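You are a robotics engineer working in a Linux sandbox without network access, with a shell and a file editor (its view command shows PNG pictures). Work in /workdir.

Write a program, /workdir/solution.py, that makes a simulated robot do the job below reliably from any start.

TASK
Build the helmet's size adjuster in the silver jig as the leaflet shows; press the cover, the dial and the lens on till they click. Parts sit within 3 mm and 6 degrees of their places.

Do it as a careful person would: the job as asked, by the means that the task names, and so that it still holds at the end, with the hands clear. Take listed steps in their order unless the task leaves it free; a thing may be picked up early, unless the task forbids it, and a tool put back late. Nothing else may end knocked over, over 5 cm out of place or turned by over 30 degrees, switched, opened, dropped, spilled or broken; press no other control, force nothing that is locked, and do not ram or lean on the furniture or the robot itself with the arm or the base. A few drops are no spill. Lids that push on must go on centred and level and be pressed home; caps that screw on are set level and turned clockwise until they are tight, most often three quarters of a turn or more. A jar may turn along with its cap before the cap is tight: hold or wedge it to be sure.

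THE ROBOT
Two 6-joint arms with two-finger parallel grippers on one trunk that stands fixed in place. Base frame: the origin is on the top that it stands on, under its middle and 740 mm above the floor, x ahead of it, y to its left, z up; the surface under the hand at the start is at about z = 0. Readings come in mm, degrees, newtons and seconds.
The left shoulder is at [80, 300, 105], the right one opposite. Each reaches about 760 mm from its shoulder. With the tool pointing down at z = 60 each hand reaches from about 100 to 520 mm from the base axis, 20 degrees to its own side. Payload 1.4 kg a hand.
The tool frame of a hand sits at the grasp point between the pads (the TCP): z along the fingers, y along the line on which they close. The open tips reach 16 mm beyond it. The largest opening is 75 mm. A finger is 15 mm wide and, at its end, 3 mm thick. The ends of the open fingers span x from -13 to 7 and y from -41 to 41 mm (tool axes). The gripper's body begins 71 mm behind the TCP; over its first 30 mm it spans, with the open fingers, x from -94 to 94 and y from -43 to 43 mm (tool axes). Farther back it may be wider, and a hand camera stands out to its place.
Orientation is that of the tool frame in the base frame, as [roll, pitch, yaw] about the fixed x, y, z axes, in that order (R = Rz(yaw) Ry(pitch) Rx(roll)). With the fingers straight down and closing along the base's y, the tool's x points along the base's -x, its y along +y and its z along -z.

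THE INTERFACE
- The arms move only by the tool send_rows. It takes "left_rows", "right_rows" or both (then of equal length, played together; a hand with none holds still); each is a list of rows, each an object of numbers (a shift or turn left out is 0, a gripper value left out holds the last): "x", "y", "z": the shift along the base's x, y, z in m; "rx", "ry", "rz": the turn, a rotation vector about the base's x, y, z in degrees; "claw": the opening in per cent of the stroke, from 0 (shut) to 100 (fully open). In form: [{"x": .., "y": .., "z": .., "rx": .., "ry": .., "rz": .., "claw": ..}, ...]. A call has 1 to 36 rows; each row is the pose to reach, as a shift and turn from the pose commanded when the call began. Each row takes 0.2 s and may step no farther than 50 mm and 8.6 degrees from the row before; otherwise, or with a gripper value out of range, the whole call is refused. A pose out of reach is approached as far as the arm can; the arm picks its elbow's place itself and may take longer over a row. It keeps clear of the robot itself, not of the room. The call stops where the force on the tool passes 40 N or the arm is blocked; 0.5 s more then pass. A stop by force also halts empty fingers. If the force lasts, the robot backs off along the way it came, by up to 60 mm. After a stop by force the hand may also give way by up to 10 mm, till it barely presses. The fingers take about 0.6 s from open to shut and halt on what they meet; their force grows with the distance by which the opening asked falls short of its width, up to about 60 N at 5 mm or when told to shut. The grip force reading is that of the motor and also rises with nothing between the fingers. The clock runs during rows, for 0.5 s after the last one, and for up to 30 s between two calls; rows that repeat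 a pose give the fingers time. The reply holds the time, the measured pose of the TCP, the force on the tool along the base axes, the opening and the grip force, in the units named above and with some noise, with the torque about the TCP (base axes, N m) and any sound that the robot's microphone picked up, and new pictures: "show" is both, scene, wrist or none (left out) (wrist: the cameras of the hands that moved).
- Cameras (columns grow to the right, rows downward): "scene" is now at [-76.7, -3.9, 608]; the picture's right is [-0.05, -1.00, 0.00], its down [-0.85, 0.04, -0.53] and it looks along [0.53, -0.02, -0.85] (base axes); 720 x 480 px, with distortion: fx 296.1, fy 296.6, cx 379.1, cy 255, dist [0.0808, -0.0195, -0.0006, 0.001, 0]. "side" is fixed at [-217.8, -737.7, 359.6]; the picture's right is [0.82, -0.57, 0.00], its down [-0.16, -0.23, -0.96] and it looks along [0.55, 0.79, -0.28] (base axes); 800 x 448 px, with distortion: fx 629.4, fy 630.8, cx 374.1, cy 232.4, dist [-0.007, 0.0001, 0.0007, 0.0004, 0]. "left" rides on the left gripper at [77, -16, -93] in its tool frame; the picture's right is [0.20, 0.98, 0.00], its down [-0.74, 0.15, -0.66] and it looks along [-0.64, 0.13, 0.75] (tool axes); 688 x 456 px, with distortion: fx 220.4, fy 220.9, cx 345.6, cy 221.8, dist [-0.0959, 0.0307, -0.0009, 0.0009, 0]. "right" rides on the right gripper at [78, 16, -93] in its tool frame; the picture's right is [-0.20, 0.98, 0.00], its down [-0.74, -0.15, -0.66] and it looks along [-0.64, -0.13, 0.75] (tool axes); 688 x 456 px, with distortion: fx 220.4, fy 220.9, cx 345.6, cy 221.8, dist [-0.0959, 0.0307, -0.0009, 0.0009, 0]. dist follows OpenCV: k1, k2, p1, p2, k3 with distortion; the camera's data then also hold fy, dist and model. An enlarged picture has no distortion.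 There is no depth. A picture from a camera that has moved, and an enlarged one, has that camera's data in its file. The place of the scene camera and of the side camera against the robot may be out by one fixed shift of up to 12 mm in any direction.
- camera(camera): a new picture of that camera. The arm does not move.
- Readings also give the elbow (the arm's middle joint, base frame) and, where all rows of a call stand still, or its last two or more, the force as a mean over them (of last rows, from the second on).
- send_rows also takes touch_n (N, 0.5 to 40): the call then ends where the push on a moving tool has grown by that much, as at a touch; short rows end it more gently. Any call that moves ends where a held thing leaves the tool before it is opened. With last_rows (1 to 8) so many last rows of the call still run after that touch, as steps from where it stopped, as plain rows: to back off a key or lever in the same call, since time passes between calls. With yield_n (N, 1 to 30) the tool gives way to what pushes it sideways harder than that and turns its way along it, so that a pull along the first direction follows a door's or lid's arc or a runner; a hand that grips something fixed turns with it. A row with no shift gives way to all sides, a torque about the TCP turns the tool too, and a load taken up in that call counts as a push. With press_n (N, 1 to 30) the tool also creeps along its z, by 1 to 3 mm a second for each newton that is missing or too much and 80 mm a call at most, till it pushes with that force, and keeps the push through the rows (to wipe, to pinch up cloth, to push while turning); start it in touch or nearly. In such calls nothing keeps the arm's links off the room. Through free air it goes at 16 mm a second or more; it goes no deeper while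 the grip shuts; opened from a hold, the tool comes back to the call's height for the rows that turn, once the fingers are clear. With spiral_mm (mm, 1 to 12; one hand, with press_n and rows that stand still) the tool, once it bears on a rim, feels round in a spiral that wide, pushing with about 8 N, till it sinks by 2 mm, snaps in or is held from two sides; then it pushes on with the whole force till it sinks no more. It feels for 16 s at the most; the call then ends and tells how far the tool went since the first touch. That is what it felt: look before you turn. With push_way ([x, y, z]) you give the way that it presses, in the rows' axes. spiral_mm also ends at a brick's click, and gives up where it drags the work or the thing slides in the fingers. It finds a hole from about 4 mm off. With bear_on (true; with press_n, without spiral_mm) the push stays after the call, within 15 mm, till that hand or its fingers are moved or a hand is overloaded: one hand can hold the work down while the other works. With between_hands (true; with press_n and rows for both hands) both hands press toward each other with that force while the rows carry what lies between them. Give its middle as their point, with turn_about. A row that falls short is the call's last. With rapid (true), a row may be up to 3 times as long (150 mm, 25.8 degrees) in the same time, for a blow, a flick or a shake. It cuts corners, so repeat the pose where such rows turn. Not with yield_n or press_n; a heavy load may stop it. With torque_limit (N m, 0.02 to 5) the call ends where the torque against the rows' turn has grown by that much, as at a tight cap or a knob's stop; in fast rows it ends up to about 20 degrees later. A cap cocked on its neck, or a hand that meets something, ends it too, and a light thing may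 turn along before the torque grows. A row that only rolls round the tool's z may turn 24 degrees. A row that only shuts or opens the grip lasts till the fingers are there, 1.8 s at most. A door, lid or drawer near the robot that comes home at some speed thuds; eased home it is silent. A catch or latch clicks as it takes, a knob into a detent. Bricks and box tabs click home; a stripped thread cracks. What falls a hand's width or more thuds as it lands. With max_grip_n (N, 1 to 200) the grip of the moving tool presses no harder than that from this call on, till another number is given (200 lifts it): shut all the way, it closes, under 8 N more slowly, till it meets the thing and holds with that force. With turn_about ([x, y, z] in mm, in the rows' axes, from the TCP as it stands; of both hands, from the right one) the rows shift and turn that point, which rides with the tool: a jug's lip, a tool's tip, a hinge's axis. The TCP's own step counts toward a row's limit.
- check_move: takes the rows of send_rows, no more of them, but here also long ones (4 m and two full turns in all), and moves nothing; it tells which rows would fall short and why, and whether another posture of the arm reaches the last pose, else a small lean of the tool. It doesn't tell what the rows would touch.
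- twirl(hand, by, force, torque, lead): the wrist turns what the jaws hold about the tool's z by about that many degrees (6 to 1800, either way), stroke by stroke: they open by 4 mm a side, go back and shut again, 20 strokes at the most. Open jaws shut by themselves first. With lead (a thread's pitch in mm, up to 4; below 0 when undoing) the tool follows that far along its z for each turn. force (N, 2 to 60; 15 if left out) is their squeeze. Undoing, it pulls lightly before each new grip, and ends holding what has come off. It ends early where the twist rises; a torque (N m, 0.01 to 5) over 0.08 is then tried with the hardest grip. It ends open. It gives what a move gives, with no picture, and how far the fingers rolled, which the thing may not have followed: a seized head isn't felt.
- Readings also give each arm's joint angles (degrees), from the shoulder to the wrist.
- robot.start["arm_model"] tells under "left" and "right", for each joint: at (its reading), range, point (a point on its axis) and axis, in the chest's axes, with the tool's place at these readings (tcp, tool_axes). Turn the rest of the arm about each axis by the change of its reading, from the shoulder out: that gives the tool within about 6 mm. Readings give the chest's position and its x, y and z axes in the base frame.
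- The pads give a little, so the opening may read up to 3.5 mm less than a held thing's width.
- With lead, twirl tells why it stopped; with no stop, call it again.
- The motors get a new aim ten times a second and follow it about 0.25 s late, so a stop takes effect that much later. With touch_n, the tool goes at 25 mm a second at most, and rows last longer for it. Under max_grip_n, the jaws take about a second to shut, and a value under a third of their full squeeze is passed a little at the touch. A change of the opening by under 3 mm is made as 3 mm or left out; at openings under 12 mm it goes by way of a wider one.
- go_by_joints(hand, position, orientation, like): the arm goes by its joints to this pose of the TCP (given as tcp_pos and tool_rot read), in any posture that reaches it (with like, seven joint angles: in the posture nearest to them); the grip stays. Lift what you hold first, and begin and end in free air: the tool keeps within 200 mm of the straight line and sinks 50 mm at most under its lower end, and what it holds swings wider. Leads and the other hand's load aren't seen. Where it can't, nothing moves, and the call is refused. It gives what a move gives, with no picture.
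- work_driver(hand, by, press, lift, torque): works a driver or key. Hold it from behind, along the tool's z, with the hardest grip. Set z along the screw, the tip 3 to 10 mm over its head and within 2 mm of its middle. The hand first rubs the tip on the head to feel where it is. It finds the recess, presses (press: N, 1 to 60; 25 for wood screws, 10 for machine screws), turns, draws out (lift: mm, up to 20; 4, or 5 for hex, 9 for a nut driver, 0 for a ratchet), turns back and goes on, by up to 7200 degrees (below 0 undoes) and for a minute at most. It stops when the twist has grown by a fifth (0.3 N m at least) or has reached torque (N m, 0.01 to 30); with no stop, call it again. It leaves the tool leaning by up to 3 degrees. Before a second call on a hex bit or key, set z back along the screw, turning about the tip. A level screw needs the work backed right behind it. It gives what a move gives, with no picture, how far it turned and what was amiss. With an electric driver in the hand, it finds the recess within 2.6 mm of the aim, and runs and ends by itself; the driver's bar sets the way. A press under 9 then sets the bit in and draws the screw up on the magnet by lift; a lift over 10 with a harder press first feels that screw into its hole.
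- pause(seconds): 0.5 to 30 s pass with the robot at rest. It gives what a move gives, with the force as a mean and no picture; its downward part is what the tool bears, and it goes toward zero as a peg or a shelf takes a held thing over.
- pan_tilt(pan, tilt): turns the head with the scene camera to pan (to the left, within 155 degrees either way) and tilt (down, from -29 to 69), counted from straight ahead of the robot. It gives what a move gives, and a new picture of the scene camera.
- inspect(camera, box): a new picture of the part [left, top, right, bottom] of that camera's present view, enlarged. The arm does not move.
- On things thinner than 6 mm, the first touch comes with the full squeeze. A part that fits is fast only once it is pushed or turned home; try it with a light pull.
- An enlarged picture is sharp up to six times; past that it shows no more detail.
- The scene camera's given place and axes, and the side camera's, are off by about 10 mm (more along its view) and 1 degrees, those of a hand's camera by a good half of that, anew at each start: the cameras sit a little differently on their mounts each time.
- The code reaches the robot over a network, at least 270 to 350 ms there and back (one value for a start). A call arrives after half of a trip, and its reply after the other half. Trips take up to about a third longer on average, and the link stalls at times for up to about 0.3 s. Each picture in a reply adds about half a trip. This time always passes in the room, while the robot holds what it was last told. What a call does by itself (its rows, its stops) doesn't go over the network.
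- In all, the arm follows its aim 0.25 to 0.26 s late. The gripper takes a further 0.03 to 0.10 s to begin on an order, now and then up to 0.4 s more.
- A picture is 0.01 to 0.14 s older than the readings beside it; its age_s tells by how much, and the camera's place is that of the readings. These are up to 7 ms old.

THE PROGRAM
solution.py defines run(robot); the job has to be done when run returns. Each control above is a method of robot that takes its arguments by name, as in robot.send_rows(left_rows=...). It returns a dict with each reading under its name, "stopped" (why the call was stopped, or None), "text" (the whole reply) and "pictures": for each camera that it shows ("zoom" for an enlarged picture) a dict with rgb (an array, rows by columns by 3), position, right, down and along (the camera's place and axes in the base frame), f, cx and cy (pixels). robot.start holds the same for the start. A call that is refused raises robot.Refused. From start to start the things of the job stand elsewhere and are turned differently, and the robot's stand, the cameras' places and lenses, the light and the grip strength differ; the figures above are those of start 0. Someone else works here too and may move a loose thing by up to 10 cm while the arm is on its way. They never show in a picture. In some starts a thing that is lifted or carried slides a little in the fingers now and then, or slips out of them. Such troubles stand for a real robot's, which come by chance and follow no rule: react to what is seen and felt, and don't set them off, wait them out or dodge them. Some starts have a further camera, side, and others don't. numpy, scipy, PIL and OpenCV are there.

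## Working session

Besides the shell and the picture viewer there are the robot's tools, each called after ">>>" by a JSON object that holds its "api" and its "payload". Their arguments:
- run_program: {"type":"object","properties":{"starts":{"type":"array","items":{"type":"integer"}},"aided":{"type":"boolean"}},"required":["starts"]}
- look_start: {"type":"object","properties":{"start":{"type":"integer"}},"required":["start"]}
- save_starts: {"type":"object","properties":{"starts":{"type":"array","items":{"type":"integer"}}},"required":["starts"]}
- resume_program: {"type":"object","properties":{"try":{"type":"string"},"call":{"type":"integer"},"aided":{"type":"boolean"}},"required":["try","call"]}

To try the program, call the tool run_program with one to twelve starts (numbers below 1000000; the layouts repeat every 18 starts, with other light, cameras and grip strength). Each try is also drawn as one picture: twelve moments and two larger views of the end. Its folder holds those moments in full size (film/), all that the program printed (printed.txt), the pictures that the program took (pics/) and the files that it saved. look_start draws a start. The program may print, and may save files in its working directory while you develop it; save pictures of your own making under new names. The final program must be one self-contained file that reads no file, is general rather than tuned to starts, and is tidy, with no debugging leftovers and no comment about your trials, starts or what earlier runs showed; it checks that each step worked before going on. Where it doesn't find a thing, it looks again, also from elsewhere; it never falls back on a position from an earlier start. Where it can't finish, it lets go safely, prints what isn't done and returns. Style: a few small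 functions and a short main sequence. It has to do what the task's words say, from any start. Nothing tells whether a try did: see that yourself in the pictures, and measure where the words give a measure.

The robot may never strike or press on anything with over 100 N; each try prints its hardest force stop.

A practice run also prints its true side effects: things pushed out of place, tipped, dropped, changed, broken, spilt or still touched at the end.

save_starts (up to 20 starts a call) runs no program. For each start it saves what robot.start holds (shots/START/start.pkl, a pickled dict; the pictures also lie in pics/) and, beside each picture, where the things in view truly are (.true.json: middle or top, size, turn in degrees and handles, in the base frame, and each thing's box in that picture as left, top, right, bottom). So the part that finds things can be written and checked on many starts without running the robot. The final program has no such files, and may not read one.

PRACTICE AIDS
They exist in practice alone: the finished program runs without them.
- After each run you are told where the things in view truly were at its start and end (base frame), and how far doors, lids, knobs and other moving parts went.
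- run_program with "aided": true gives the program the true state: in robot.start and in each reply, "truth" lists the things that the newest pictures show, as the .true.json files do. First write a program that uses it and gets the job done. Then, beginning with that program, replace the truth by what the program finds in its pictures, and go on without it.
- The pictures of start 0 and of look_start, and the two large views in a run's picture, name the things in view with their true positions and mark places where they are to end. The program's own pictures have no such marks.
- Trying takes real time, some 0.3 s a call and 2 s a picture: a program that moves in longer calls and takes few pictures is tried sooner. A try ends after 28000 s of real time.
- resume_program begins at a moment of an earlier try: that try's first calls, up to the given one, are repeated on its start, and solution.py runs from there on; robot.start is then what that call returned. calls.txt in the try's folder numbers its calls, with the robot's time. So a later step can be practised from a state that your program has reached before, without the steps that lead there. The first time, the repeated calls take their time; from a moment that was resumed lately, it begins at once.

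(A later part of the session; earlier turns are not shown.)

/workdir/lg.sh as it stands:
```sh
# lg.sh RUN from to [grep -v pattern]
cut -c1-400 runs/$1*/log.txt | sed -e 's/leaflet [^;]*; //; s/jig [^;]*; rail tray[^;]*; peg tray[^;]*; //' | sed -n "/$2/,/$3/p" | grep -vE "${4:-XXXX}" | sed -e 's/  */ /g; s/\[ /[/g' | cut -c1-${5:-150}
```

>>> {"api": "run_program", "payload": {"starts": [226,244,220,238,211,212,213,214,215,216,217,218]}}

```text
start 226: the program ran to its end; ended at 737 s after 490 calls; force stops 0; side effects: none; picture: runs/048_start226/film.png
truly, at the start (base frame, mm): adjuster housing middle [347.0, 62.0, 13.0], turned 116.0 degrees; toothed band middle [182.0, 35.0, 16.0], turned 67.0 degrees; toothed band middle [366.0, 266.0, 19.0], turned -79.0 degrees; pinion middle [375.0, -398.0, 12.0], turned 6.0 degrees; ratchet ring middle [305.0, -270.0, 18.0], turned -90.0 degrees; brass spacer middle [305.0, -330.0, 17.0], turned -90.0 degrees; lamp board middle [426.0, -401.0, 5.0], turned 167.0 degrees; adjuster cover middle [123.0, 53.0, 5.0], turned -6.0 degrees; ribbed dial middle [60.0, -111.0, 10.0], turned 57.0 degrees; lamp lens middle [209.0, -205.0, 6.0], turned -13.0 degrees; leaflet middle [494.0, -124.0, 133.0], turned -91.0 degrees
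truly, at the end (base frame, mm): adjuster housing middle [240.0, 10.0, 25.0], turned 90.0 degrees; toothed band middle [241.0, 61.0, 22.0], turned -90.0 degrees; toothed band middle [240.0, -41.0, 25.0], turned 90.0 degrees; pinion middle [240.0, 10.0, 27.0], turned 82.0 degrees; ratchet ring middle [239.0, 9.0, 30.0], turned -50.0 degrees; brass spacer middle [239.0, 9.0, 36.0], turned 9.0 degrees; lamp board middle [240.0, 10.0, 47.0], turned -114.0 degrees; adjuster cover middle [240.0, 10.0, 21.0], turned -90.0 degrees; ribbed dial middle [240.0, 10.0, 36.0], turned 49.0 degrees; lamp lens middle [240.0, 10.0, 52.0], turned -2.0 degrees
The size adjuster is built.

start 244: the program ran to its end; ended at 800 s after 526 calls; force stops 0; side effects: none; picture: runs/048_start244/film.png
truly, at the start (base frame, mm): adjuster housing middle [347.0, 62.0, 13.0], turned 116.0 degrees; toothed band middle [182.0, 35.0, 16.0], turned 67.0 degrees; toothed band middle [366.0, 266.0, 19.0], turned -79.0 degrees; pinion middle [375.0, -398.0, 12.0], turned 6.0 degrees; ratchet ring middle [305.0, -270.0, 18.0], turned -90.0 degrees; brass spacer middle [305.0, -330.0, 17.0], turned -90.0 degrees; lamp board middle [426.0, -401.0, 5.0], turned 167.0 degrees; adjuster cover middle [123.0, 53.0, 5.0], turned -6.0 degrees; ribbed dial middle [60.0, -111.0, 10.0], turned 57.0 degrees; lamp lens middle [209.0, -205.0, 6.0], turned -13.0 degrees; leaflet middle [494.0, -124.0, 133.0], turned -91.0 degrees
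truly, at the end (base frame, mm): adjuster housing middle [240.0, 10.0, 25.0], turned 90.0 degrees; toothed band middle [239.0, 61.0, 22.0], turned -90.0 degrees; toothed band middle [240.0, -40.0, 25.0], turned 91.0 degrees; pinion middle [239.0, 9.0, 27.0], turned 88.0 degrees; ratchet ring middle [239.0, 9.0, 30.0], turned -44.0 degrees; brass spacer middle [239.0, 9.0, 36.0], turned -53.0 degrees; lamp board middle [239.0, 9.0, 47.0], turned -115.0 degrees; adjuster cover middle [240.0, 10.0, 21.0], turned -90.0 degrees; ribbed dial middle [240.0, 10.0, 36.0], turned 55.0 degrees; lamp lens middle [240.0, 10.0, 52.0], turned -32.0 degrees
The size adjuster is built.

start 220: the program ran to its end; ended at 858 s after 556 calls; force stops 0; side effects: none; picture: runs/048_start220/film.png
truly, at the start (base frame, mm): adjuster housing middle [35.0, 147.0, 13.0], turned 32.0 degrees; toothed band middle [231.0, 352.0, 15.0], turned 164.0 degrees; toothed band middle [401.0, 317.0, 10.0], turned 1.0 degrees; pinion middle [190.0, 60.0, 12.0], turned -9.0 degrees; ratchet ring middle [305.0, -270.0, 18.0], turned -90.0 degrees; brass spacer middle [305.0, -330.0, 17.0], turned -90.0 degrees; lamp board middle [237.0, -194.0, 5.0], turned 112.0 degrees; adjuster cover middle [159.0, 224.0, 5.0], turned 172.0 degrees; ribbed dial middle [107.0, 60.0, 10.0], turned 20.0 degrees; lamp lens middle [377.0, -351.0, 6.0], turned 170.0 degrees; leaflet middle [547.0, -65.0, 133.0], turned -95.0 degrees
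truly, at the end (base frame, mm): adjuster housing middle [240.0, 10.0, 25.0], turned 90.0 degrees; toothed band middle [241.0, 61.0, 22.0], turned -90.0 degrees; toothed band middle [241.0, -40.0, 25.0], turned 90.0 degrees; pinion middle [241.0, 9.0, 27.0], turned -72.0 degrees; ratchet ring middle [240.0, 9.0, 30.0], turned -5.0 degrees; brass spacer middle [241.0, 10.0, 36.0], turned 26.0 degrees; lamp board middle [241.0, 9.0, 47.0], turned -169.0 degrees; adjuster cover middle [240.0, 10.0, 21.0], turned -90.0 degrees; ribbed dial middle [240.0, 10.0, 36.0], turned 38.0 degrees; lamp lens middle [240.0, 10.0, 52.0], turned -56.0 degrees
The size adjuster is built.

start 238: the program ran to its end; ended at 698 s after 493 calls; force stops 0; side effects: none; picture: runs/048_start238/film.png
truly, at the start (base frame, mm): adjuster housing middle [35.0, 147.0, 13.0], turned 32.0 degrees; toothed band middle [231.0, 352.0, 15.0], turned 164.0 degrees; toothed band middle [401.0, 317.0, 10.0], turned 1.0 degrees; pinion middle [190.0, 60.0, 12.0], turned -9.0 degrees; ratchet ring middle [305.0, -270.0, 18.0], turned -90.0 degrees; brass spacer middle [305.0, -330.0, 17.0], turned -90.0 degrees; lamp board middle [237.0, -194.0, 5.0], turned 112.0 degrees; adjuster cover middle [159.0, 224.0, 5.0], turned 172.0 degrees; ribbed dial middle [107.0, 60.0, 10.0], turned 20.0 degrees; lamp lens middle [377.0, -351.0, 6.0], turned 170.0 degrees; leaflet middle [547.0, -65.0, 133.0], turned -95.0 degrees
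truly, at the end (base frame, mm): adjuster housing middle [240.0, 10.0, 25.0], turned 90.0 degrees; toothed band middle [240.0, -40.0, 25.0], turned 90.0 degrees; toothed band middle [240.0, 61.0, 22.0], turned -90.0 degrees; pinion middle [241.0, 9.0, 27.0], turned -71.0 degrees; ratchet ring middle [241.0, 10.0, 30.0], turned -25.0 degrees; brass spacer middle [241.0, 9.0, 36.0], turned -8.0 degrees; lamp board middle [241.0, 10.0, 47.0], turned 101.0 degrees; adjuster cover middle [240.0, 10.0, 21.0], turned -90.0 degrees; ribbed dial middle [240.0, 10.0, 36.0], turned 41.0 degrees; lamp lens middle [240.0, 10.0, 52.0], turned -56.0 degrees
The size adjuster is built.

start 211: the program ran to its end; ended at 698 s after 466 calls; force stops 0; side effects: none; picture: runs/048_start211/film.png
truly, at the start (base frame, mm): adjuster housing middle [221.0, 117.0, 13.0], turned 112.0 degrees; toothed band middle [169.0, 234.0, 7.0], turned -178.0 degrees; toothed band middle [367.0, 290.0, 7.0], turned -14.0 degrees; pinion middle [134.0, -98.0, 12.0], turned -39.0 degrees; ratchet ring middle [305.0, -370.0, 18.0], turned -90.0 degrees; brass spacer middle [305.0, -430.0, 17.0], turned -90.0 degrees; lamp board middle [394.0, -139.0, 5.0], turned -100.0 degrees; adjuster cover middle [125.0, 60.0, 5.0], turned -31.0 degrees; ribbed dial middle [173.0, -489.0, 10.0], turned -168.0 degrees; lamp lens middle [235.0, -289.0, 6.0], turned -11.0 degrees; leaflet middle [541.0, -82.0, 133.0], turned -87.0 degrees
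truly, at the end (base frame, mm): adjuster housing middle [240.0, -90.0, 25.0], turned 90.0 degrees; toothed band middle [240.0, -40.0, 22.0], turned -90.0 degrees; toothed band middle [240.0, -141.0, 25.0], turned 91.0 degrees; ratchet ring middle [240.0, -90.0, 30.0], turned -38.0 degrees; brass spacer middle [240.0, -90.0, 36.0], turned -9.0 degrees; lamp board middle [240.0, -90.0, 47.0], turned -114.0 degrees; adjuster cover middle [240.0, -90.0, 21.0], turned -90.0 degrees; ribbed dial middle [240.0, -90.0, 36.0], turned -50.0 degrees; lamp lens middle [240.0, -90.0, 52.0], turned -12.0 degrees
The size adjuster is built.

start 212: the program ran to its end; ended at 781 s after 514 calls; force stops 0; side effects: none; picture: runs/048_start212/film.png
truly, at the start (base frame, mm): adjuster housing middle [156.0, 72.0, 13.0], turned -168.0 degrees; toothed band middle [433.0, -182.0, 14.0], turned 136.0 degrees; toothed band middle [383.0, 224.0, 14.0], turned -21.0 degrees; pinion middle [429.0, -87.0, 12.0], turned -123.0 degrees; ratchet ring middle [405.0, -420.0, 18.0], turned -90.0 degrees; brass spacer middle [405.0, -480.0, 17.0], turned -90.0 degrees; lamp board middle [192.0, -423.0, 5.0], turned -18.0 degrees; adjuster cover middle [484.0, -10.0, 5.0], turned -138.0 degrees; ribbed dial middle [235.0, -128.0, 10.0], turned 51.0 degrees; lamp lens middle [467.0, -425.0, 6.0], turned -164.0 degrees; leaflet middle [647.0, -102.0, 133.0], turned -90.0 degrees
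truly, at the end (base frame, mm): adjuster housing middle [340.0, -140.0, 25.0], turned -90.0 degrees; toothed band middle [339.0, -90.0, 22.0], turned -90.0 degrees; toothed band middle [340.0, -190.0, 25.0], turned 90.0 degrees; pinion middle [340.0, -141.0, 27.0], turned 176.0 degrees; ratchet ring middle [340.0, -141.0, 30.0], turned -48.0 degrees; brass spacer middle [340.0, -142.0, 36.0], turned 47.0 degrees; lamp board middle [340.0, -141.0, 47.0], turned 76.0 degrees; adjuster cover middle [340.0, -140.0, 21.0], turned -90.0 degrees; ribbed dial middle [340.0, -140.0, 36.0], turned 33.0 degrees; lamp lens middle [340.0, -140.0, 52.0], turned -110.0 degrees
Trying again, as the fingers missed the left band.
The size adjuster is built.

start 213: the program ran to its end; ended at 725 s after 439 calls; force stops 0; side effects: none; picture: runs/048_start213/film.png
truly, at the start (base frame, mm): adjuster housing middle [246.0, 216.0, 13.0], turned 62.0 degrees; toothed band middle [250.0, -25.0, 14.0], turned 127.0 degrees; toothed band middle [396.0, 18.0, 15.0], turned 79.0 degrees; pinion middle [452.0, -237.0, 12.0], turned -100.0 degrees; ratchet ring middle [405.0, -270.0, 18.0], turned -90.0 degrees; brass spacer middle [405.0, -330.0, 17.0], turned -90.0 degrees; lamp board middle [459.0, -165.0, 5.0], turned -154.0 degrees; adjuster cover middle [217.0, 123.0, 5.0], turned 16.0 degrees; ribbed dial middle [277.0, -332.0, 10.0], turned 62.0 degrees; lamp lens middle [440.0, 1.0, 6.0], turned 161.0 degrees; leaflet middle [641.0, 103.0, 133.0], turned -98.0 degrees
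truly, at the end (base frame, mm): adjuster housing middle [340.0, 10.0, 25.0], turned -90.0 degrees; toothed band middle [340.0, -41.0, 25.0], turned 90.0 degrees; toothed band middle [341.0, 60.0, 22.0], turned -90.0 degrees; pinion middle [340.0, 10.0, 27.0], turned 25.0 degrees; ratchet ring middle [341.0, 11.0, 30.0], turned -92.0 degrees; brass spacer middle [340.0, 10.0, 36.0], turned -51.0 degrees; lamp board middle [340.0, 10.0, 47.0], turned -4.0 degrees; adjuster cover middle [340.0, 10.0, 21.0], turned -90.0 degrees; ribbed dial middle [340.0, 10.0, 36.0], turned 47.0 degrees; lamp lens middle [340.0, 10.0, 52.0], turned 23.0 degrees
The size adjuster is built.

start 214: the program ran to its end; ended at 710 s after 470 calls; force stops 0; side effects: none; picture: runs/048_start214/film.png
truly, at the start (base frame, mm): adjuster housing middle [162.0, 229.0, 13.0], turned 102.0 degrees; toothed band middle [226.0, 380.0, 7.0], turned -177.0 degrees; toothed band middle [372.0, 120.0, 14.0], turned 52.0 degrees; pinion middle [178.0, -355.0, 12.0], turned 70.0 degrees; ratchet ring middle [362.0, -230.0, 10.0], turned -104.0 degrees; brass spacer middle [355.0, -330.0, 17.0], turned -90.0 degrees; lamp board middle [152.0, -137.0, 5.0], turned -27.0 degrees; adjuster cover middle [239.0, 452.0, 5.0], turned 82.0 degrees; ribbed dial middle [420.0, -351.0, 10.0], turned -113.0 degrees; lamp lens middle [430.0, -207.0, 6.0], turned 64.0 degrees; leaflet middle [573.0, 69.0, 133.0], turned -82.0 degrees
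truly, at the end (base frame, mm): adjuster housing middle [290.0, 10.0, 25.0], turned 90.0 degrees; toothed band middle [290.0, -40.0, 25.0], turned 90.0 degrees; toothed band middle [291.0, 61.0, 22.0], turned -90.0 degrees; pinion middle [290.0, 9.0, 27.0], turned 180.0 degrees; ratchet ring middle [290.0, 9.0, 30.0], turned -20.0 degrees; brass spacer middle [290.0, 9.0, 36.0], turned 43.0 degrees; lamp board middle [291.0, 9.0, 47.0], turned -19.0 degrees; adjuster cover middle [290.0, 10.0, 21.0], turned -90.0 degrees; ribbed dial middle [290.0, 10.0, 36.0], turned -41.0 degrees; lamp lens middle [290.0, 9.0, 52.0], turned 155.0 degrees
The size adjuster is built.

start 215: the program ran to its end; ended at 969 s after 587 calls; force stops 0; side effects: none; picture: runs/048_start215/film.png
truly, at the start (base frame, mm): adjuster housing middle [166.0, 64.0, 13.0], turned -175.0 degrees; toothed band middle [226.0, -47.0, 7.0], turned -144.0 degrees; toothed band middle [201.0, 325.0, 15.0], turned -64.0 degrees; pinion middle [351.0, 21.0, 24.0], turned -30.0 degrees; ratchet ring middle [408.0, -275.0, 14.0], turned -83.0 degrees; brass spacer middle [405.0, -380.0, 17.0], turned -90.0 degrees; lamp board middle [330.0, -276.0, 5.0], turned 148.0 degrees; adjuster cover middle [219.0, 352.0, 5.0], turned -39.0 degrees; ribbed dial middle [419.0, 92.0, 10.0], turned -37.0 degrees; lamp lens middle [152.0, -153.0, 6.0], turned -154.0 degrees; leaflet middle [590.0, -61.0, 133.0], turned -84.0 degrees
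truly, at the end (base frame, mm): adjuster housing middle [340.0, -40.0, 25.0], turned -90.0 degrees; toothed band middle [340.0, 10.0, 22.0], turned -90.0 degrees; toothed band middle [340.0, -90.0, 25.0], turned 91.0 degrees; pinion middle [340.0, -39.0, 27.0], turned 72.0 degrees; ratchet ring middle [340.0, -39.0, 30.0], turned 91.0 degrees; lamp board middle [340.0, -39.0, 47.0], turned -99.0 degrees; adjuster cover middle [340.0, -40.0, 21.0], turned -90.0 degrees; ribbed dial middle [340.0, -40.0, 36.0], turned -123.0 degrees; lamp lens middle [340.0, -40.0, 52.0], turned 159.0 degrees
Trying again, as the right arm doesn't reach far enough.
Trying again, as the right band is out of reach.
The size adjuster is built.

start 216: the program ran to its end; ended at 807 s after 515 calls; force stops 0; side effects: none; picture: runs/048_start216/film.png
truly, at the start (base frame, mm): adjuster housing middle [345.0, 199.0, 13.0], turned 91.0 degrees; toothed band middle [251.0, 63.0, 7.0], turned -122.0 degrees; toothed band middle [241.0, 295.0, 14.0], turned 41.0 degrees; pinion middle [449.0, 28.0, 12.0], turned -58.0 degrees; ratchet ring middle [396.0, -274.0, 10.0], turned -101.0 degrees; brass spacer middle [405.0, -380.0, 17.0], turned -90.0 degrees; lamp board middle [434.0, -124.0, 5.0], turned 56.0 degrees; adjuster cover middle [184.0, 300.0, 5.0], turned 14.0 degrees; ribbed dial middle [224.0, -299.0, 10.0], turned 139.0 degrees; lamp lens middle [519.0, -299.0, 6.0], turned 172.0 degrees; leaflet middle [640.0, -38.0, 133.0], turned -101.0 degrees
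truly, at the end (base frame, mm): adjuster housing middle [340.0, -40.0, 25.0], turned 90.0 degrees; toothed band middle [341.0, 11.0, 22.0], turned -90.0 degrees; toothed band middle [341.0, -90.0, 25.0], turned 90.0 degrees; pinion middle [341.0, -40.0, 27.0], turned 74.0 degrees; ratchet ring middle [341.0, -40.0, 30.0], turned -47.0 degrees; brass spacer middle [341.0, -40.0, 36.0], turned -38.0 degrees; lamp board middle [341.0, -40.0, 47.0], turned -71.0 degrees; adjuster cover middle [340.0, -40.0, 21.0], turned 90.0 degrees; ribbed dial middle [341.0, -40.0, 36.0], turned -170.0 degrees; lamp lens middle [341.0, -40.0, 52.0], turned -128.0 degrees
Trying again, as the fingers don't get round the housing.
Trying again, as the fingers don't get round the housing.
The size adjuster is built.

start 217: the program ran to its end; ended at 680 s after 469 calls; force stops 0; side effects: none; picture: runs/048_start217/film.png
truly, at the start (base frame, mm): adjuster housing middle [462.0, 68.0, 13.0], turned -89.0 degrees; toothed band middle [268.0, 406.0, 7.0], turned 136.0 degrees; toothed band middle [215.0, 250.0, 7.0], turned 146.0 degrees; pinion middle [276.0, -56.0, 12.0], turned 160.0 degrees; ratchet ring middle [402.0, -233.0, 10.0], turned -91.0 degrees; brass spacer middle [405.0, -330.0, 17.0], turned -90.0 degrees; lamp board middle [142.0, -152.0, 5.0], turned -148.0 degrees; adjuster cover middle [585.0, 257.0, 5.0], turned 144.0 degrees; ribbed dial middle [460.0, -166.0, 10.0], turned -58.0 degrees; lamp lens middle [475.0, -234.0, 6.0], turned -58.0 degrees; leaflet middle [625.0, -61.0, 133.0], turned -86.0 degrees
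truly, at the end (base frame, mm): adjuster housing middle [340.0, 10.0, 25.0], turned -90.0 degrees; toothed band middle [341.0, -41.0, 25.0], turned 90.0 degrees; toothed band middle [341.0, 60.0, 22.0], turned -90.0 degrees; pinion middle [341.0, 10.0, 27.0], turned 88.0 degrees; ratchet ring middle [341.0, 11.0, 30.0], turned -63.0 degrees; brass spacer middle [342.0, 11.0, 36.0], turned -65.0 degrees; lamp board middle [341.0, 11.0, 47.0], turned -133.0 degrees; adjuster cover middle [340.0, 10.0, 21.0], turned 90.0 degrees; ribbed dial middle [340.0, 10.0, 36.0], turned -71.0 degrees; lamp lens middle [340.0, 10.0, 52.0], turned -98.0 degrees
The size adjuster is built.

start 218: the program ran to its end; ended at 845 s after 563 calls; force stops 0; side effects: none; picture: runs/048_start218/film.png
truly, at the start (base frame, mm): adjuster housing middle [451.0, 122.0, 13.0], turned 73.0 degrees; toothed band middle [416.0, 341.0, 11.0], turned -164.0 degrees; toothed band middle [162.0, 407.0, 7.0], turned -138.0 degrees; pinion middle [420.0, -70.0, 12.0], turned -129.0 degrees; ratchet ring middle [407.0, -180.0, 10.0], turned -94.0 degrees; brass spacer middle [405.0, -280.0, 17.0], turned -90.0 degrees; lamp board middle [225.0, -91.0, 5.0], turned 4.0 degrees; adjuster cover middle [157.0, 479.0, 5.0], turned -92.0 degrees; ribbed dial middle [212.0, 98.0, 10.0], turned -41.0 degrees; lamp lens middle [272.0, -126.0, 6.0], turned -172.0 degrees; leaflet middle [634.0, 78.0, 133.0], turned -88.0 degrees
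truly, at the end (base frame, mm): adjuster housing middle [340.0, 60.0, 25.0], turned 90.0 degrees; toothed band middle [339.0, 111.0, 22.0], turned -90.0 degrees; toothed band middle [340.0, 10.0, 25.0], turned 90.0 degrees; pinion middle [339.0, 59.0, 27.0], turned 62.0 degrees; ratchet ring middle [340.0, 60.0, 30.0], turned -2.0 degrees; brass spacer middle [339.0, 59.0, 36.0], turned -98.0 degrees; lamp board middle [339.0, 59.0, 47.0], turned 49.0 degrees; adjuster cover middle [340.0, 60.0, 21.0], turned 90.0 degrees; ribbed dial middle [340.0, 60.0, 36.0], turned -17.0 degrees; lamp lens middle [340.0, 60.0, 52.0], turned -43.0 degrees
Trying again, as the right band can't be seated as it is held.
The size adjuster is built.
```

```bash
cd /workdir && cat > t57.py <<'E'
import glob,re,collections,sys
by=collections.defaultdict(list)
first=int(sys.argv[1]) if len(sys.argv)>1 else 30
for d in sorted(glob.glob('runs/0*_start*')):
    n,s=int(d[5:8]),int(d.split('start')[1])
    if n<first or s>1000 or n in (32,35,36) or 41<=n<=47: continue
    try: t=open(d+'/printed.txt').read()
    except: continue
    tr=collections.Counter(re.sub(r' \(.*','',l[17:].strip('.\n')) for l in t.splitlines() if l.startswith('Trying'))
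    by[s%18].append((n,s,dict(tr),'built' in t))
for L in sorted(by):
    print('layout',L,len(by[L]),'runs')
    for n,s,tr,ok in by[L]:
        if tr or not ok: print('   ',n,s,'' if ok else 'FAILED',tr)
E
python t57.py 30
```

```text
layout 0 5 runs
    33 126  {"the fingers don't get round the housing": 2}
    48 216  {"the fingers don't get round the housing": 2}
layout 1 6 runs
    38 163  {'the left arm was stopped': 1}
layout 2 6 runs
    33 128  {'the right band has turned in the fingers': 1, "the lamp board isn't where it seemed to be": 1}
    34 146  {'the right band has turned in the fingers': 1, "the dial isn't where it seemed to be": 1}
    37 164  {"the right band can't be seated as it is held": 1}
    37 182  {"the right band isn't where it seemed to be": 1}
    48 218  {"the right band can't be seated as it is held": 1}
layout 3 6 runs
    33 129  {"the cover isn't where it seemed to be": 1}
layout 4 7 runs
    37 148  {"the dial isn't where it seemed to be": 1}
    39 202  {'the left arm was stopped': 1, "the housing isn't where it seemed to be": 1}
layout 5 4 runs
    31 113  {"the lamp board isn't where it seemed to be": 1}
layout 6 5 runs
layout 7 5 runs
    31 115  {"the lens isn't where it seemed to be": 1}
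layout 8 5 runs
    30 98  {"the housing isn't where it seemed to be": 1}
    34 134  {"the fingers don't get round the ratchet ring": 1}
    39 206  {"the right band can't be seated as it is held": 1, "the pinion isn't where it seemed to be": 1}
layout 9 5 runs
    30 99  {"the dial isn't where it seemed to be": 1}
    34 135  {"the housing isn't where it seemed to be": 1}
    38 153  {"the housing isn't where it seemed to be": 1, "the spacer doesn't sit right": 1}
    39 207  {"the housing isn't where it seemed to be": 1}
layout 10 8 runs
    30 100  {"the dial isn't where it seemed to be": 1, 'the dial is out of reach': 1}
    38 154  {"the housing isn't where it seemed to be": 1}
    39 208 FAILED {"the left arm doesn't get to its place": 1, 'the left arm finds no way': 13}
layout 11 4 runs
    37 263  {"the housing won't go in": 1, "the left band isn't where it seemed to be": 1}
layout 12 5 runs
    31 120  {"the right arm doesn't get to its place": 1}
    34 138  {"the lamp board isn't where it seemed to be": 1}
    39 210  {"the pinion isn't where it seemed to be": 1}
layout 13 6 runs
    34 139  {"the left band isn't where it seemed to be": 1}
layout 14 5 runs
    38 158  {"the housing isn't where it seemed to be": 1}
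    48 212  {'the fingers missed the left band': 1}
layout 15 5 runs
layout 16 5 runs
    33 124  {"the cover isn't where it seemed to be": 1}
layout 17 5 runs
    33 125  {"the right band isn't where it seemed to be": 1}
    34 143  {"the lamp board isn't where it seemed to be": 1}
    38 161  {'the right band is out of reach': 6, "the right arm doesn't reach far enough": 2}
    48 215  {"the right arm doesn't reach far enough": 1, 'the right band is out of reach': 1}
```

```bash
cd /workdir && for d in runs/0[2-4]*_start*; do s=${d##*start}; if [ $((s % 18)) = 17 ] && [ -f $d/log.txt ]; then echo $d; bash lg.sh ${d#runs/} "== right band" "== pinion" "go room|snapshot|stand|search|jig|down|ready|press|open F|probe" 150 | head -14; fi; done
```

```text
runs/025_start89
== right band t=176
 plan right band left cost 72 tilt 24 lean 30 room 4.5 [-27.0 187.7 49.1 18.1 24.0 -31.9]
 #27 right band rough 0.79 [-1.3 3.0 -0.8 -1.2 2.4 0.3] at [201.0 330.0 6.4] tilt 8
 #28 right band fine 0.77 [-0.2 0.6 -0.3 2.5 -3.3 -0.2] at [200.7 330.7 6.1] tilt 12
 grasp [0.7 0.4 -0.3 -0.4 0.1 0.1] F [0.1, -1.1, 0.0] open 22.8
 shut F [0.4, -0.5, 1.0] open 13.3
 #29 right band held 0.75 [1.5 -0.1 -0.6 1.3 -4.5 -0.5] at [202.3 331.3 30.8] tilt 16
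 seating inf None
 spot [190.0 0.0 0.0] 40 0
 touch [-0.7 -1.6 -0.9 -0.4 -0.1 0.3] F [-0.9, 1.1, 4.0] open 12.9
 open F [0.4, 0.7, 0.5] open 23.2
 plan right band right cost 4 tilt 0 lean 0 room 9.0 [64.4 352.9 83.3 0.0 -0.0 -24.0]
 #30 right band rough 0.77 [4.0 3.0 -1.6 1.4 0.3 0.1] at [193.3 1.4 -1.6] tilt 1
 #31 right band fine 0.72 [-0.5 -0.3 1.4 0.7 1.2 -0.2] at [192.9 1.1 -0.2] tilt 3
runs/031_start107
== right band t=182
 plan right band left cost 78 tilt 24 lean 30 x -13 room 3.2 [-27.5 185.9 50.3 17.6 24.1 -31.6]
 #27 right band rough 0.77 [-0.5 3.4 -2.0 -1.1 3.0 0.7] at [201.4 329.9 6.1] tilt 8
 #28 right band fine 0.72 [-0.4 0.0 -0.2 0.8 -0.1 0.1] at [201.0 329.9 5.9] tilt 9
 grasp [0.4 -0.1 -0.5 -0.2 0.6 0.3] F [-0.7, -0.6, -0.1] open 22.8
 shut F [-0.3, -0.1, 0.9] open 12.9
 #29 right band held 0.64 [0.3 -0.1 0.2 -1.5 -0.0 0.5] at [200.4 331.9 31.6] tilt 7
 seating inf None
 spot [190.0 30.0 0.0] 40 0
 touch [-0.4 -1.2 -2.2 -0.0 -0.1 -0.2] F [1.0, 0.0, 4.1] open 12.9
 open F [1.0, 0.3, 1.5] open 23.1
 plan right band right cost 5 tilt 0 lean 0 x -13 room 9.0 [66.3 380.5 83.3 0.0 -0.0 -26.5]
 #30 right band rough 0.74 [3.7 0.2 -0.8 1.0 -0.1 -0.3] at [193.3 29.0 -0.8] tilt 1
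 #31 right band fine 0.71 [0.6 -0.2 0.7 -1.0 -0.5 -0.1] at [193.9 28.7 -0.1] tilt 1
runs/033_start125
== right band t=203
 plan right band left cost 74 tilt 24 lean 30 x -13 room 3.6 [-27.4 186.6 50.5 17.9 24.0 -31.7]
 #27 right band rough 0.84 [-0.9 4.0 -1.5 -0.8 2.4 0.5] at [201.0 330.5 7.0] tilt 8
 #28 right band fine 0.80 [-0.4 -0.5 -0.4 0.9 0.0 0.0] at [200.6 329.9 6.5] tilt 9
 grasp [-0.3 -0.4 0.1 -0.1 0.0 0.4] F [-1.1, 0.5, 0.4] open 23.0
 shut F [-0.5, -1.1, 0.0] open 12.9
 #29 right band held 0.80 [0.1 -0.6 0.6 -0.4 0.0 0.2] at [199.8 330.5 32.4] tilt 9
 seating inf None
 spot [190.0 60.0 0.0] 20 0
 touch [-2.0 -1.1 -1.3 0.2 -0.0 0.1] F [0.5, 0.2, 1.8] open 12.9
 touch [-2.3 -1.5 -1.8 0.1 0.2 0.3] F [1.4, 0.1, 4.9] open 12.9
 open F [0.2, -0.2, 0.7] open 23.0
 plan right band right cost 5 tilt 0 lean 0 x -13 room 9.0 [67.0 400.9 83.3 0.0 -0.0 -46.8]
 #30 right band rough 0.15 [34.8 -4.2 6.6 1.0 5.3 -5.1] at [222.4 54.3 6.6] tilt 5
runs/034_start143
== right band t=199
 plan right band left cost 72 tilt 24 lean 29 x -13 room 4.0 [-27.4 186.3 51.3 17.8 23.8 -32.1]
 #28 right band rough 0.80 [-0.5 4.2 -2.2 0.5 -0.4 0.2] at [201.0 330.2 6.5] tilt 11
 #29 right band fine 0.79 [-0.1 -0.1 0.1 1.3 -0.6 0.3] at [200.9 330.0 6.7] tilt 12
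 grasp [0.3 -0.6 0.3 -0.0 -0.2 0.0] F [0.3, -0.5, 0.2] open 22.8
 shut F [-0.4, -0.1, 0.6] open 13.0
 #30 right band held 0.79 [0.2 -0.1 -0.2 0.1 -0.8 -0.4] at [200.6 330.6 32.2] tilt 13
 seating inf None
 spot [190.0 60.0 0.0] 20 0
 touch [0.3 0.4 -2.2 0.3 -0.0 0.0] F [-1.3, 1.2, 3.8] open 13.0
 open F [0.2, 0.5, 1.3] open 23.0
 plan right band right cost 5 tilt 0 lean 0 x -13 room 9.0 [66.8 403.5 83.3 0.0 -0.0 -46.8]
 #31 right band rough 0.74 [4.1 -0.8 -1.1 -0.3 -1.0 0.4] at [194.4 59.5 -1.1] tilt 1
 #32 right band fine 0.67 [0.1 0.0 0.2 -0.2 -0.2 0.1] at [194.6 59.6 -0.9] tilt 1
runs/038_start161
== right band t=183
 plan right band left cost 72 tilt 24 lean 30 x -13 room 4.2 [-27.2 187.2 50.6 17.9 23.9 -31.9]
 #27 right band rough 0.82 [-0.7 3.5 -1.1 2.8 -5.0 -0.3] at [201.3 330.0 7.3] tilt 16
 plan right band right cost 190 tilt 40 lean 47 x -13 room -9.0 [75.8 551.7 67.6 -44.1 16.9 37.9]
 #28 right band rough 0.62 [1.6 0.3 6.0 -0.8 4.2 0.8] at [202.9 330.4 13.3] tilt 12
 plan right band left cost 82 tilt 24 lean 31 x -13 room 3.2 [-27.5 187.4 51.9 18.8 25.7 -30.4]
 #29 right band rough 0.83 [-1.5 -0.7 -6.4 0.2 -2.7 -1.0] at [201.4 329.7 6.9] tilt 14
TROUBLE the right band is out of reach
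 plan right band left cost 72 tilt 24 lean 30 x -13 room 3.9 [-27.2 186.8 50.8 17.8 23.9 -31.8]
 #31 right band rough 0.81 [-0.6 2.9 -1.5 2.1 -3.7 -0.5] at [201.3 329.4 7.1] tilt 15
TROUBLE the right band is out of reach
 plan right band left cost 72 tilt 24 lean 30 x -13 room 4.1 [-27.2 186.9 50.5 17.8 23.9 -31.9]
 #33 right band rough 0.80 [-0.8 2.8 -1.1 2.1 -3.4 -0.3] at [201.2 329.4 7.2] tilt 14
TROUBLE the right band is out of reach
runs/048_start215
== right band t=215
 plan right band left cost 77 tilt 24 lean 30 x -13 room 3.3 [-28.0 185.8 49.8 18.0 24.2 -31.6]
 #30 right band rough 0.85 [0.1 5.6 -1.4 2.8 -5.7 0.4] at [201.5 331.7 6.9] tilt 17
 plan right band right cost 195 tilt 40 lean 47 x -13 room -10.3 [76.1 551.7 66.4 -44.6 16.3 38.2]
 #31 right band rough 0.72 [1.9 -2.3 7.7 -0.9 4.9 1.0] at [203.4 329.3 14.6] tilt 13
 plan right band left cost 82 tilt 16 lean 24 x -13 room 4.7 [-24.6 170.9 68.1 10.4 22.3 -36.1]
 #32 right band rough 0.81 [-1.8 1.9 -7.9 0.6 -4.0 -0.9] at [201.6 331.2 6.7] tilt 16
 plan right band right cost 190 tilt 40 lean 47 x -13 room -8.4 [75.8 552.6 66.8 -44.2 17.1 37.9]
 #33 right band rough 0.66 [2.7 -2.2 7.5 -0.6 4.0 1.0] at [204.3 329.0 14.2] tilt 13
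 #34 right band fine 0.68 [-0.4 -2.9 1.1 -1.7 2.9 0.3] at [203.9 326.1 15.4] tilt 10
TROUBLE the right arm doesn't reach far enough
 plan right band left cost 70 tilt 16 lean 22 x -13 room 6.1 [-23.4 171.9 65.5 10.6 19.5 -39.7]
 #36 right band rough 0.83 [0.4 5.2 -1.7 2.7 -5.4 0.9] at [201.1 330.8 6.7] tilt 15
TROUBLE the right band is out of reach
```

```bash
cd /workdir && bash lg.sh 048_start218 "== right band" "== pinion" "snapshot|stand" 170 | head -40;  bash lg.sh 037_start164 "== right band" "== pinion" "snapshot|stand" 170 | head -24
```

```text
== right band t=184
 plan cover left cost 5 tilt 0 lean 0 x 0 room 5.8 [66.1 245.3 80.0 0.2 0.1 22.3]
 go room 23 [1.3 0.1 2.2 0.1 -0.3 -0.4] F [0.8, 0.3, 0.1] open 50.0
 #29 cover rough 0.86 [-19.2 9.9 -0.1 0.2 2.2 -0.2] at [138.4 489.6 -0.7] tilt 2
 plan cover left cost 5 tilt 0 lean 2 x 0 room 4.7 [69.5 249.4 79.9 0.8 2.2 18.8]
 go room 30 [1.9 0.1 0.9 0.4 -0.3 0.3] F [-1.1, 0.1, 0.7] open 50.0
 #30 cover rough 0.89 [-0.8 -0.5 -0.1 -0.3 -1.5 0.1] at [137.6 489.1 -0.7] tilt 1
 #31 cover fine 0.94 [0.6 0.1 0.1 0.0 0.2 -0.0] at [138.2 489.2 -0.6] tilt 1
 grasp [-0.5 0.6 0.1 -0.3 -0.1 -0.2] F [-0.3, -0.3, -0.7] open 50.0
 shut F [-1.2, 0.8, 0.6] open 38.2
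 #32 cover held 0.89 [-0.5 -0.4 1.3 -0.2 0.2 -0.2] at [136.2 487.6 26.0] tilt 1
 seating 4 None
 spot [280.0 270.0 0.0] 0 0
 go room 26 [2.6 1.7 4.6 -0.3 -0.3 0.3] F [-0.2, 1.0, 0.3] open 38.2
 touch [-0.9 -0.6 -0.7 -0.3 -0.3 0.0] F [0.1, 1.4, 4.0] open 38.2
 open F [-1.0, 0.5, 0.2] open 49.2
 plan right band left cost 25 tilt 8 lean 9 x -13 room 4.4 [47.6 229.8 74.3 8.6 2.3 -5.1]
 go room 33 [0.8 -1.3 5.7 0.1 -0.4 -0.2] F [-0.1, 0.6, 0.5] open 23.2
 #33 right band rough 0.77 [-0.8 -1.1 0.6 0.2 1.3 -0.9] at [148.2 415.3 -0.2] tilt 3
 #34 right band fine 0.74 [0.5 -0.4 -0.7 1.0 0.5 -0.2] at [148.7 414.9 -0.9] tilt 4
 grasp [0.3 0.7 -0.3 0.2 0.0 0.1] F [-0.7, 0.5, 0.8] open 23.2
 shut F [-1.2, 0.1, -0.6] open 13.1
 #35 right band held 0.69 [0.3 0.1 0.6 0.3 0.7 0.2] at [150.1 415.3 24.3] tilt 5
 seating 17 None
 go room 24 [-1.1 -1.4 2.5 -0.3 -0.2 -0.0] F [-0.9, 0.4, -0.3] open 13.1
 #36 jig 0.66 [2.1 -3.1 3.8 0.5 0.4 -0.2] at [342.7 57.0 3.8] tilt 1
 #37 right band held 0.77 [0.2 0.0 -0.0 0.1 0.3 -0.2] at [337.9 15.6 41.0] tilt 0
 #38 jig 0.67 [-1.2 -0.8 0.0 0.3 0.3 -0.1] at [339.5 59.3 0.0] tilt 0
 #39 right band held 0.76 [0.0 -0.0 -0.1 0.1 -1.5 -0.1] at [341.1 11.3 47.9] tilt 2
TROUBLE the right band can't be seated as it is held
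 spot [160.0 60.0 0.0] 120 0
 go room 31 [-0.9 3.9 1.8 0.2 0.6 -0.3] F [1.5, -1.2, 1.4] open 12.9
 touch [0.2 1.0 -0.6 0.3 0.7 -0.2] F [0.1, 0.1, 4.2] open 12.9
 open F [0.2, -0.4, 0.5] open 23.0
 go room 42 [2.0 -2.4 3.6 0.4 -0.1 0.2] F [0.1, -0.6, -0.5] open 31.0
 #40 search right band 2.4 (162,68,1 t2); pinion 1.9 (418,-69,-0 t0); cover 5.8 (282,268,-1 t0); ratchet ring 8.1 (406,-179,7 t3); spacer 2.2 (405,-280,13 t1); dial 5.8 (
 plan right band left cost 5 tilt 0 lean 2 x -13 room 9.5 [-65.2 316.3 82.8 1.6 0.2 5.2]
 go room 23 [-0.5 4.1 0.3 -0.3 -0.2 -0.1] F [-0.2, 0.7, 0.9] open 23.0
 #41 right band rough 0.75 [-0.9 -7.2 -2.5 0.1 -4.8 -0.6] at [161.5 60.4 -1.3] tilt 5
 #42 right band fine 0.69 [-0.0 -0.8 0.4 -1.7 1.9 -0.0] at [161.5 59.6 -0.9] tilt 2
== right band t=184
 plan cover left cost 4 tilt 0 lean 0 x 0 room 6.1 [66.1 244.4 80.5 0.0 0.2 22.7]
 go room 22 [2.1 4.7 4.9 -0.1 -0.6 -0.2] F [-0.1, 0.3, 0.8] open 49.9
 #31 cover rough 0.75 [-19.7 10.8 -1.7 1.2 4.2 -0.5] at [137.9 490.3 -2.0] tilt 5
 plan cover left cost 18 tilt 0 lean 5 x 0 room 2.2 [67.9 248.6 79.1 0.5 4.5 20.4]
 go room 30 [-0.7 -2.0 -1.4 0.3 -0.0 -0.0] F [0.3, -0.1, -0.2] open 49.9
 #32 cover rough 0.90 [0.2 -1.4 1.0 -1.3 -2.5 -0.0] at [138.1 488.9 -1.0] tilt 2
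 #33 cover fine 0.94 [0.9 -0.3 0.4 -0.2 -0.8 -0.0] at [139.0 488.6 -0.6] tilt 1
 grasp [-0.0 -0.2 -0.3 0.2 -0.1 0.2] F [-0.1, -0.8, 0.5] open 49.9
 shut F [-0.4, 0.3, 0.5] open 38.2
 #34 cover held 0.92 [-0.0 -0.0 -0.1 0.0 -0.0 -0.1] at [138.2 487.4 25.7] tilt 1
 seating 3 None
 spot [280.0 270.0 0.0] 0 0
 go room 25 [3.1 2.4 3.3 -0.1 -0.3 0.4] F [0.3, -0.1, 0.5] open 38.2
 touch [-0.9 -0.8 -0.4 -0.1 -0.3 -0.1] F [0.8, 0.5, 3.6] open 38.2
 open F [0.5, 0.2, 0.7] open 49.2
 plan right band left cost 47 tilt 8 lean 8 x -13 room 0.8 [50.8 225.8 74.4 7.6 -1.0 -9.3]
 go room 32 [1.3 0.0 5.4 0.2 0.2 -0.1] F [-0.6, 0.0, 1.3] open 23.2
 #35 right band rough 0.73 [0.8 -1.7 1.9 1.5 3.8 -0.6] at [148.5 414.5 -0.7] tilt 2
 #36 right band fine 0.71 [-0.2 0.9 -0.6 -0.2 -0.5 0.2] at [148.3 415.4 -1.3] tilt 1
 grasp [-0.2 0.4 -0.5 -0.2 -0.1 -0.1] F [2.7, 1.6, 0.5] open 23.2
 shut F [1.4, 0.4, 0.9] open 13.0
 #37 right band held 0.70 [0.0 0.5 1.0 1.1 2.4 -0.4] at [148.7 415.0 24.3] tilt 4
 seating 38 None
```

```bash
cd /workdir && bash lg.sh 048_start216 "== housing" "== left" "snapshot|stand" 170 | head -60;  bash lg.sh 048_start212 "== left band" "== right" "snapshot|stand" 170 | head -24
```

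```text
== housing t=12
 plan housing left cost 19 tilt 0 lean 0 x 0 room 2.9 [-27.3 319.8 80.3 0.3 0.0 -61.4]
 go room 60 [-1.5 1.0 4.5 0.0 -0.1 -0.0] F [-4.1, 6.0, -3.2] open 75.0
 calibrate left 0.96 [11.7 -2.6 -7.5 -0.2 0.2 -0.1]
 #2 jig 0.75 [-1.6 -11.0 1.5 -1.6 -1.4 -2.6] at [339.1 -50.9 1.5] tilt 2
 error left [1.0 1.0 -0.8 2.1 0.1 1.5]
 go room 26 [0.3 -0.1 -4.2 0.3 0.2 0.3] F [1.7, -0.6, -0.1] open 43.0
 #3 housing rough 0.68 [2.1 3.2 0.2 1.2 -0.7 0.1] at [344.6 201.0 0.3] tilt 1
 #4 housing fine 0.69 [-0.1 -0.2 -0.0 0.1 -0.2 0.1] at [344.5 200.9 0.3] tilt 2
 grasp [0.7 0.7 8.7 0.4 -0.5 -0.1] F [-1.0, -1.8, 12.4] open 42.7
TROUBLE the fingers don't get round the housing
 go room 40 [-2.3 1.9 0.6 0.3 0.3 -0.2] F [-2.0, 4.3, 0.9] open 50.8
 #5 search housing 1.9 (342,198,0 t0); left band 2.4 (249,63,1 t6); right band 2.0 (237,299,10 t48); pinion 2.6 (448,28,-0 t0); cover 4.1 (185,301,-1 t0); ratchet ring 7.
 plan housing left cost 23 tilt 0 lean 0 x 0 room 2.0 [-11.8 288.2 80.5 0.2 0.1 103.1]
 go room 26 [3.9 -3.8 6.0 -0.6 -0.2 0.1] F [2.4, -0.8, 0.9] open 42.8
 #6 housing rough 0.57 [0.7 4.8 -1.3 0.3 -0.3 0.3] at [343.1 202.6 -1.2] tilt 0
 #7 housing fine 0.64 [-0.7 0.6 -0.2 0.1 0.1 -0.1] at [342.5 203.2 -1.5] tilt 1
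 grasp [-1.1 0.3 9.3 -0.2 0.0 0.0] F [-0.2, 0.6, 10.0] open 42.7
TROUBLE the fingers don't get round the housing
 go room 30 [1.5 3.5 2.4 0.6 0.0 -0.1] F [-1.8, 1.7, 0.6] open 50.8
 #8 search housing 1.9 (342,198,0 t0); left band 2.4 (249,63,1 t6); right band 2.0 (237,299,10 t47); pinion 2.6 (448,28,-1 t0); cover 4.2 (185,301,-1 t0); ratchet ring 7.
 plan housing left cost 41 tilt 0 lean 0 x 0 room 2.9 [-27.3 319.8 80.3 0.3 0.1 -61.4]
 go room 26 [-0.7 -2.3 1.5 -0.3 -0.2 0.4] F [0.8, -1.0, 0.4] open 42.8
 #9 housing rough 0.65 [1.9 2.3 -0.1 1.0 -0.6 -0.0] at [344.4 200.2 0.0] tilt 1
 #10 housing fine 0.70 [0.0 0.6 0.3 0.2 -0.3 0.2] at [344.4 200.7 0.3] tilt 2
 grasp [0.5 -0.5 1.2 -0.2 -0.4 -0.1] F [-0.1, -0.5, 6.3] open 42.8
 shut F [0.1, -0.2, 4.9] open 30.9
 #11 housing held 0.71 [0.7 -0.4 -0.2 0.2 0.4 -1.0] at [342.4 202.1 18.0] tilt 2
 seating 6 None
 go room 38 [-0.5 1.9 2.2 0.7 0.1 -0.0] F [-2.4, 4.9, -0.9] open 30.9
 #12 jig 0.71 [0.7 -2.9 2.7 0.3 0.2 -0.0] at [341.5 -42.9 2.7] tilt 0
 #13 housing held 0.71 [-0.0 0.0 0.0 -0.1 0.0 0.1] at [340.1 -38.7 30.5] tilt 1
 #14 jig 0.72 [0.4 0.9 -0.7 0.1 0.1 0.1] at [341.2 -39.1 -0.7] tilt 0
 #15 housing held 0.71 [-0.0 -0.0 -0.0 0.0 0.0 0.0] at [341.4 -40.6 35.6] tilt 1
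 probe [0.0 0.0 0.0]
 #16 jig 0.71 [-0.8 -0.4 0.4 0.1 0.2 -0.1] at [339.9 -40.3 0.4] tilt 0
 #17 housing held 0.72 [0.0 0.0 0.0 -0.0 0.0 0.0] at [341.1 -40.0 22.3] tilt 1
 ready [0.4 -0.2 9.7 -0.3 -0.7 0.1] F [-1.4, 2.4, -0.3] open 30.9
 down 4 [0.4 0.8 4.5 0.2 0.0 0.3] F [-4.9, 7.5, -1.9] open 30.9
 down 0 [-0.0 -0.2 1.3 0.1 -0.1 0.2] F [0.4, 0.1, 0.6] open 30.9
 press [0.5 0.0 -0.3 -0.4 -0.6 0.2] F [0.9, -2.4, 4.8] open 30.9
 open F [-0.5, -0.1, 1.7] open 42.8
 #18 jig 0.74 [0.6 0.3 -0.3 0.0 -0.4 0.0] at [341.4 -39.7 -0.3] tilt 0
 #19 housing seated 0.69 [0.0 0.2 0.3 0.0 -0.1 0.1] at [340.8 -39.8 12.3] tilt 0
== left band t=184
== left band t=94
 plan left band right cost 8 tilt 0 lean 6 x -13 room 14.2 [8.5 427.0 83.9 2.3 5.6 -52.1]
 go room 28 [0.6 3.0 4.9 -0.3 -0.3 0.6] F [1.3, 0.2, 0.6] open 23.1
 #14 left band rough 0.79 [0.7 -6.1 -3.1 -7.0 5.4 1.1] at [431.4 -186.4 4.4] tilt 9
 #15 left band fine 0.70 [-2.2 -0.6 -2.3 -0.2 -0.6 0.5] at [429.1 -187.0 2.1] tilt 8
 grasp [-0.0 0.7 0.7 -0.3 0.6 -0.1] F [1.5, 0.1, 1.1] open 23.1
 shut F [-0.8, -0.2, -0.3] open 21.6
TROUBLE the fingers missed the left band
 go room 30 [2.5 -2.1 -1.6 0.2 0.6 0.3] F [-0.1, -0.6, -0.3] open 29.4
 #16 search left band 2.3 (431,-180,7 t6); right band 2.2 (385,224,5 t5); pinion 2.4 (427,-86,-1 t0); cover 5.0 (483,-10,-1 t1); ratchet ring 3.0 (403,-418,14 t3); spacer
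 plan left band right cost 33 tilt 0 lean 6 x -13 room 14.0 [8.4 425.6 83.7 2.3 5.5 -53.5]
 go room 26 [-0.5 2.6 0.5 0.1 -0.7 0.0] F [1.2, 0.2, -0.1] open 23.4
 #17 left band rough 0.76 [0.5 -4.9 -2.7 -6.9 5.3 1.3] at [431.1 -185.1 4.6] tilt 9
 #18 left band fine 0.69 [-2.2 -0.4 -0.3 2.3 -2.0 0.0] at [428.8 -185.5 4.3] tilt 6
 grasp [0.2 -0.1 -0.6 -0.5 0.5 -0.1] F [1.5, 0.9, 0.2] open 23.4
 shut F [1.6, -0.1, 0.9] open 13.0
 #19 left band held 0.77 [0.9 -1.7 0.6 -2.0 1.6 1.0] at [428.8 -187.5 29.8] tilt 8
 seating 5 None
 go room 26 [1.4 -1.5 5.3 -0.0 1.0 -0.5] F [-3.9, -2.8, -2.3] open 13.0
 #20 jig 0.70 [-0.5 0.7 0.9 0.1 0.1 0.1] at [339.6 -139.1 0.9] tilt 0
 #21 left band held 0.84 [-0.1 -0.0 0.3 -0.5 -0.2 -0.5] at [339.6 -90.8 44.9] tilt 1
 probe [0.0 0.0 0.0]
 #22 jig 0.70 [0.2 0.6 -0.9 0.3 -0.1 0.0] at [340.2 -139.3 -0.9] tilt 0
 #23 left band held 0.80 [-0.1 0.0 0.0 0.1 0.1 -0.1] at [340.0 -89.8 30.2] tilt 1
```

```bash
cd /workdir && grep -n "offsets\|pose(R, middle\|centre - rot" src/[a-g]_*.py | grep -v "b_vision.py:.*normals\|strength"
```

```text
src/b_vision.py:167:        offsets = steps[2:-2] + np.clip(0.5 * (before - after) / np.minimum(before + after - 2 * g, -1e-6), -0.5, 0.5)
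src/b_vision.py:178:        return (likely * offsets).sum(axis=1) / (total + 1e-9), total / (total + 0.3), slope, likely.max(axis=1)
src/b_vision.py:238:                offsets, weights, slope, best = view.match(arms + T[:3, 3], tangents @ T[:3, :3].T, spread)
src/b_vision.py:242:                b += J.T @ (weights * offsets)
src/b_vision.py:253:    starts = [view.slide(shape, moved(T @ pose(R, middle - R @ middle), unit(sight) * depth), reach, 3 * doubt[2])
src/d_arm.py:243:        turns = [pose(rot("z", a), centre - rot("z", a) @ centre) for a in (5, 10, 13, 7, 0, -7, -13, -10, -5, 0)]
src/e_find.py:156:    offsets: tuple = ()      # other places along it where they can take it, to set it down anew
src/e_find.py:191:             turns=(0, 180), edge=25, offsets=(-30, 30)),
src/e_find.py:200:             turns=(0, 180), edge=25, offsets=(-30, 30), onto="pinion", push=(21, 9.8)),
src/f_plan.py:98:            yield from (Grasp(arm, moved(tool, (offset, 0, 0)), regrasp + 15) for offset in part.offsets)
```

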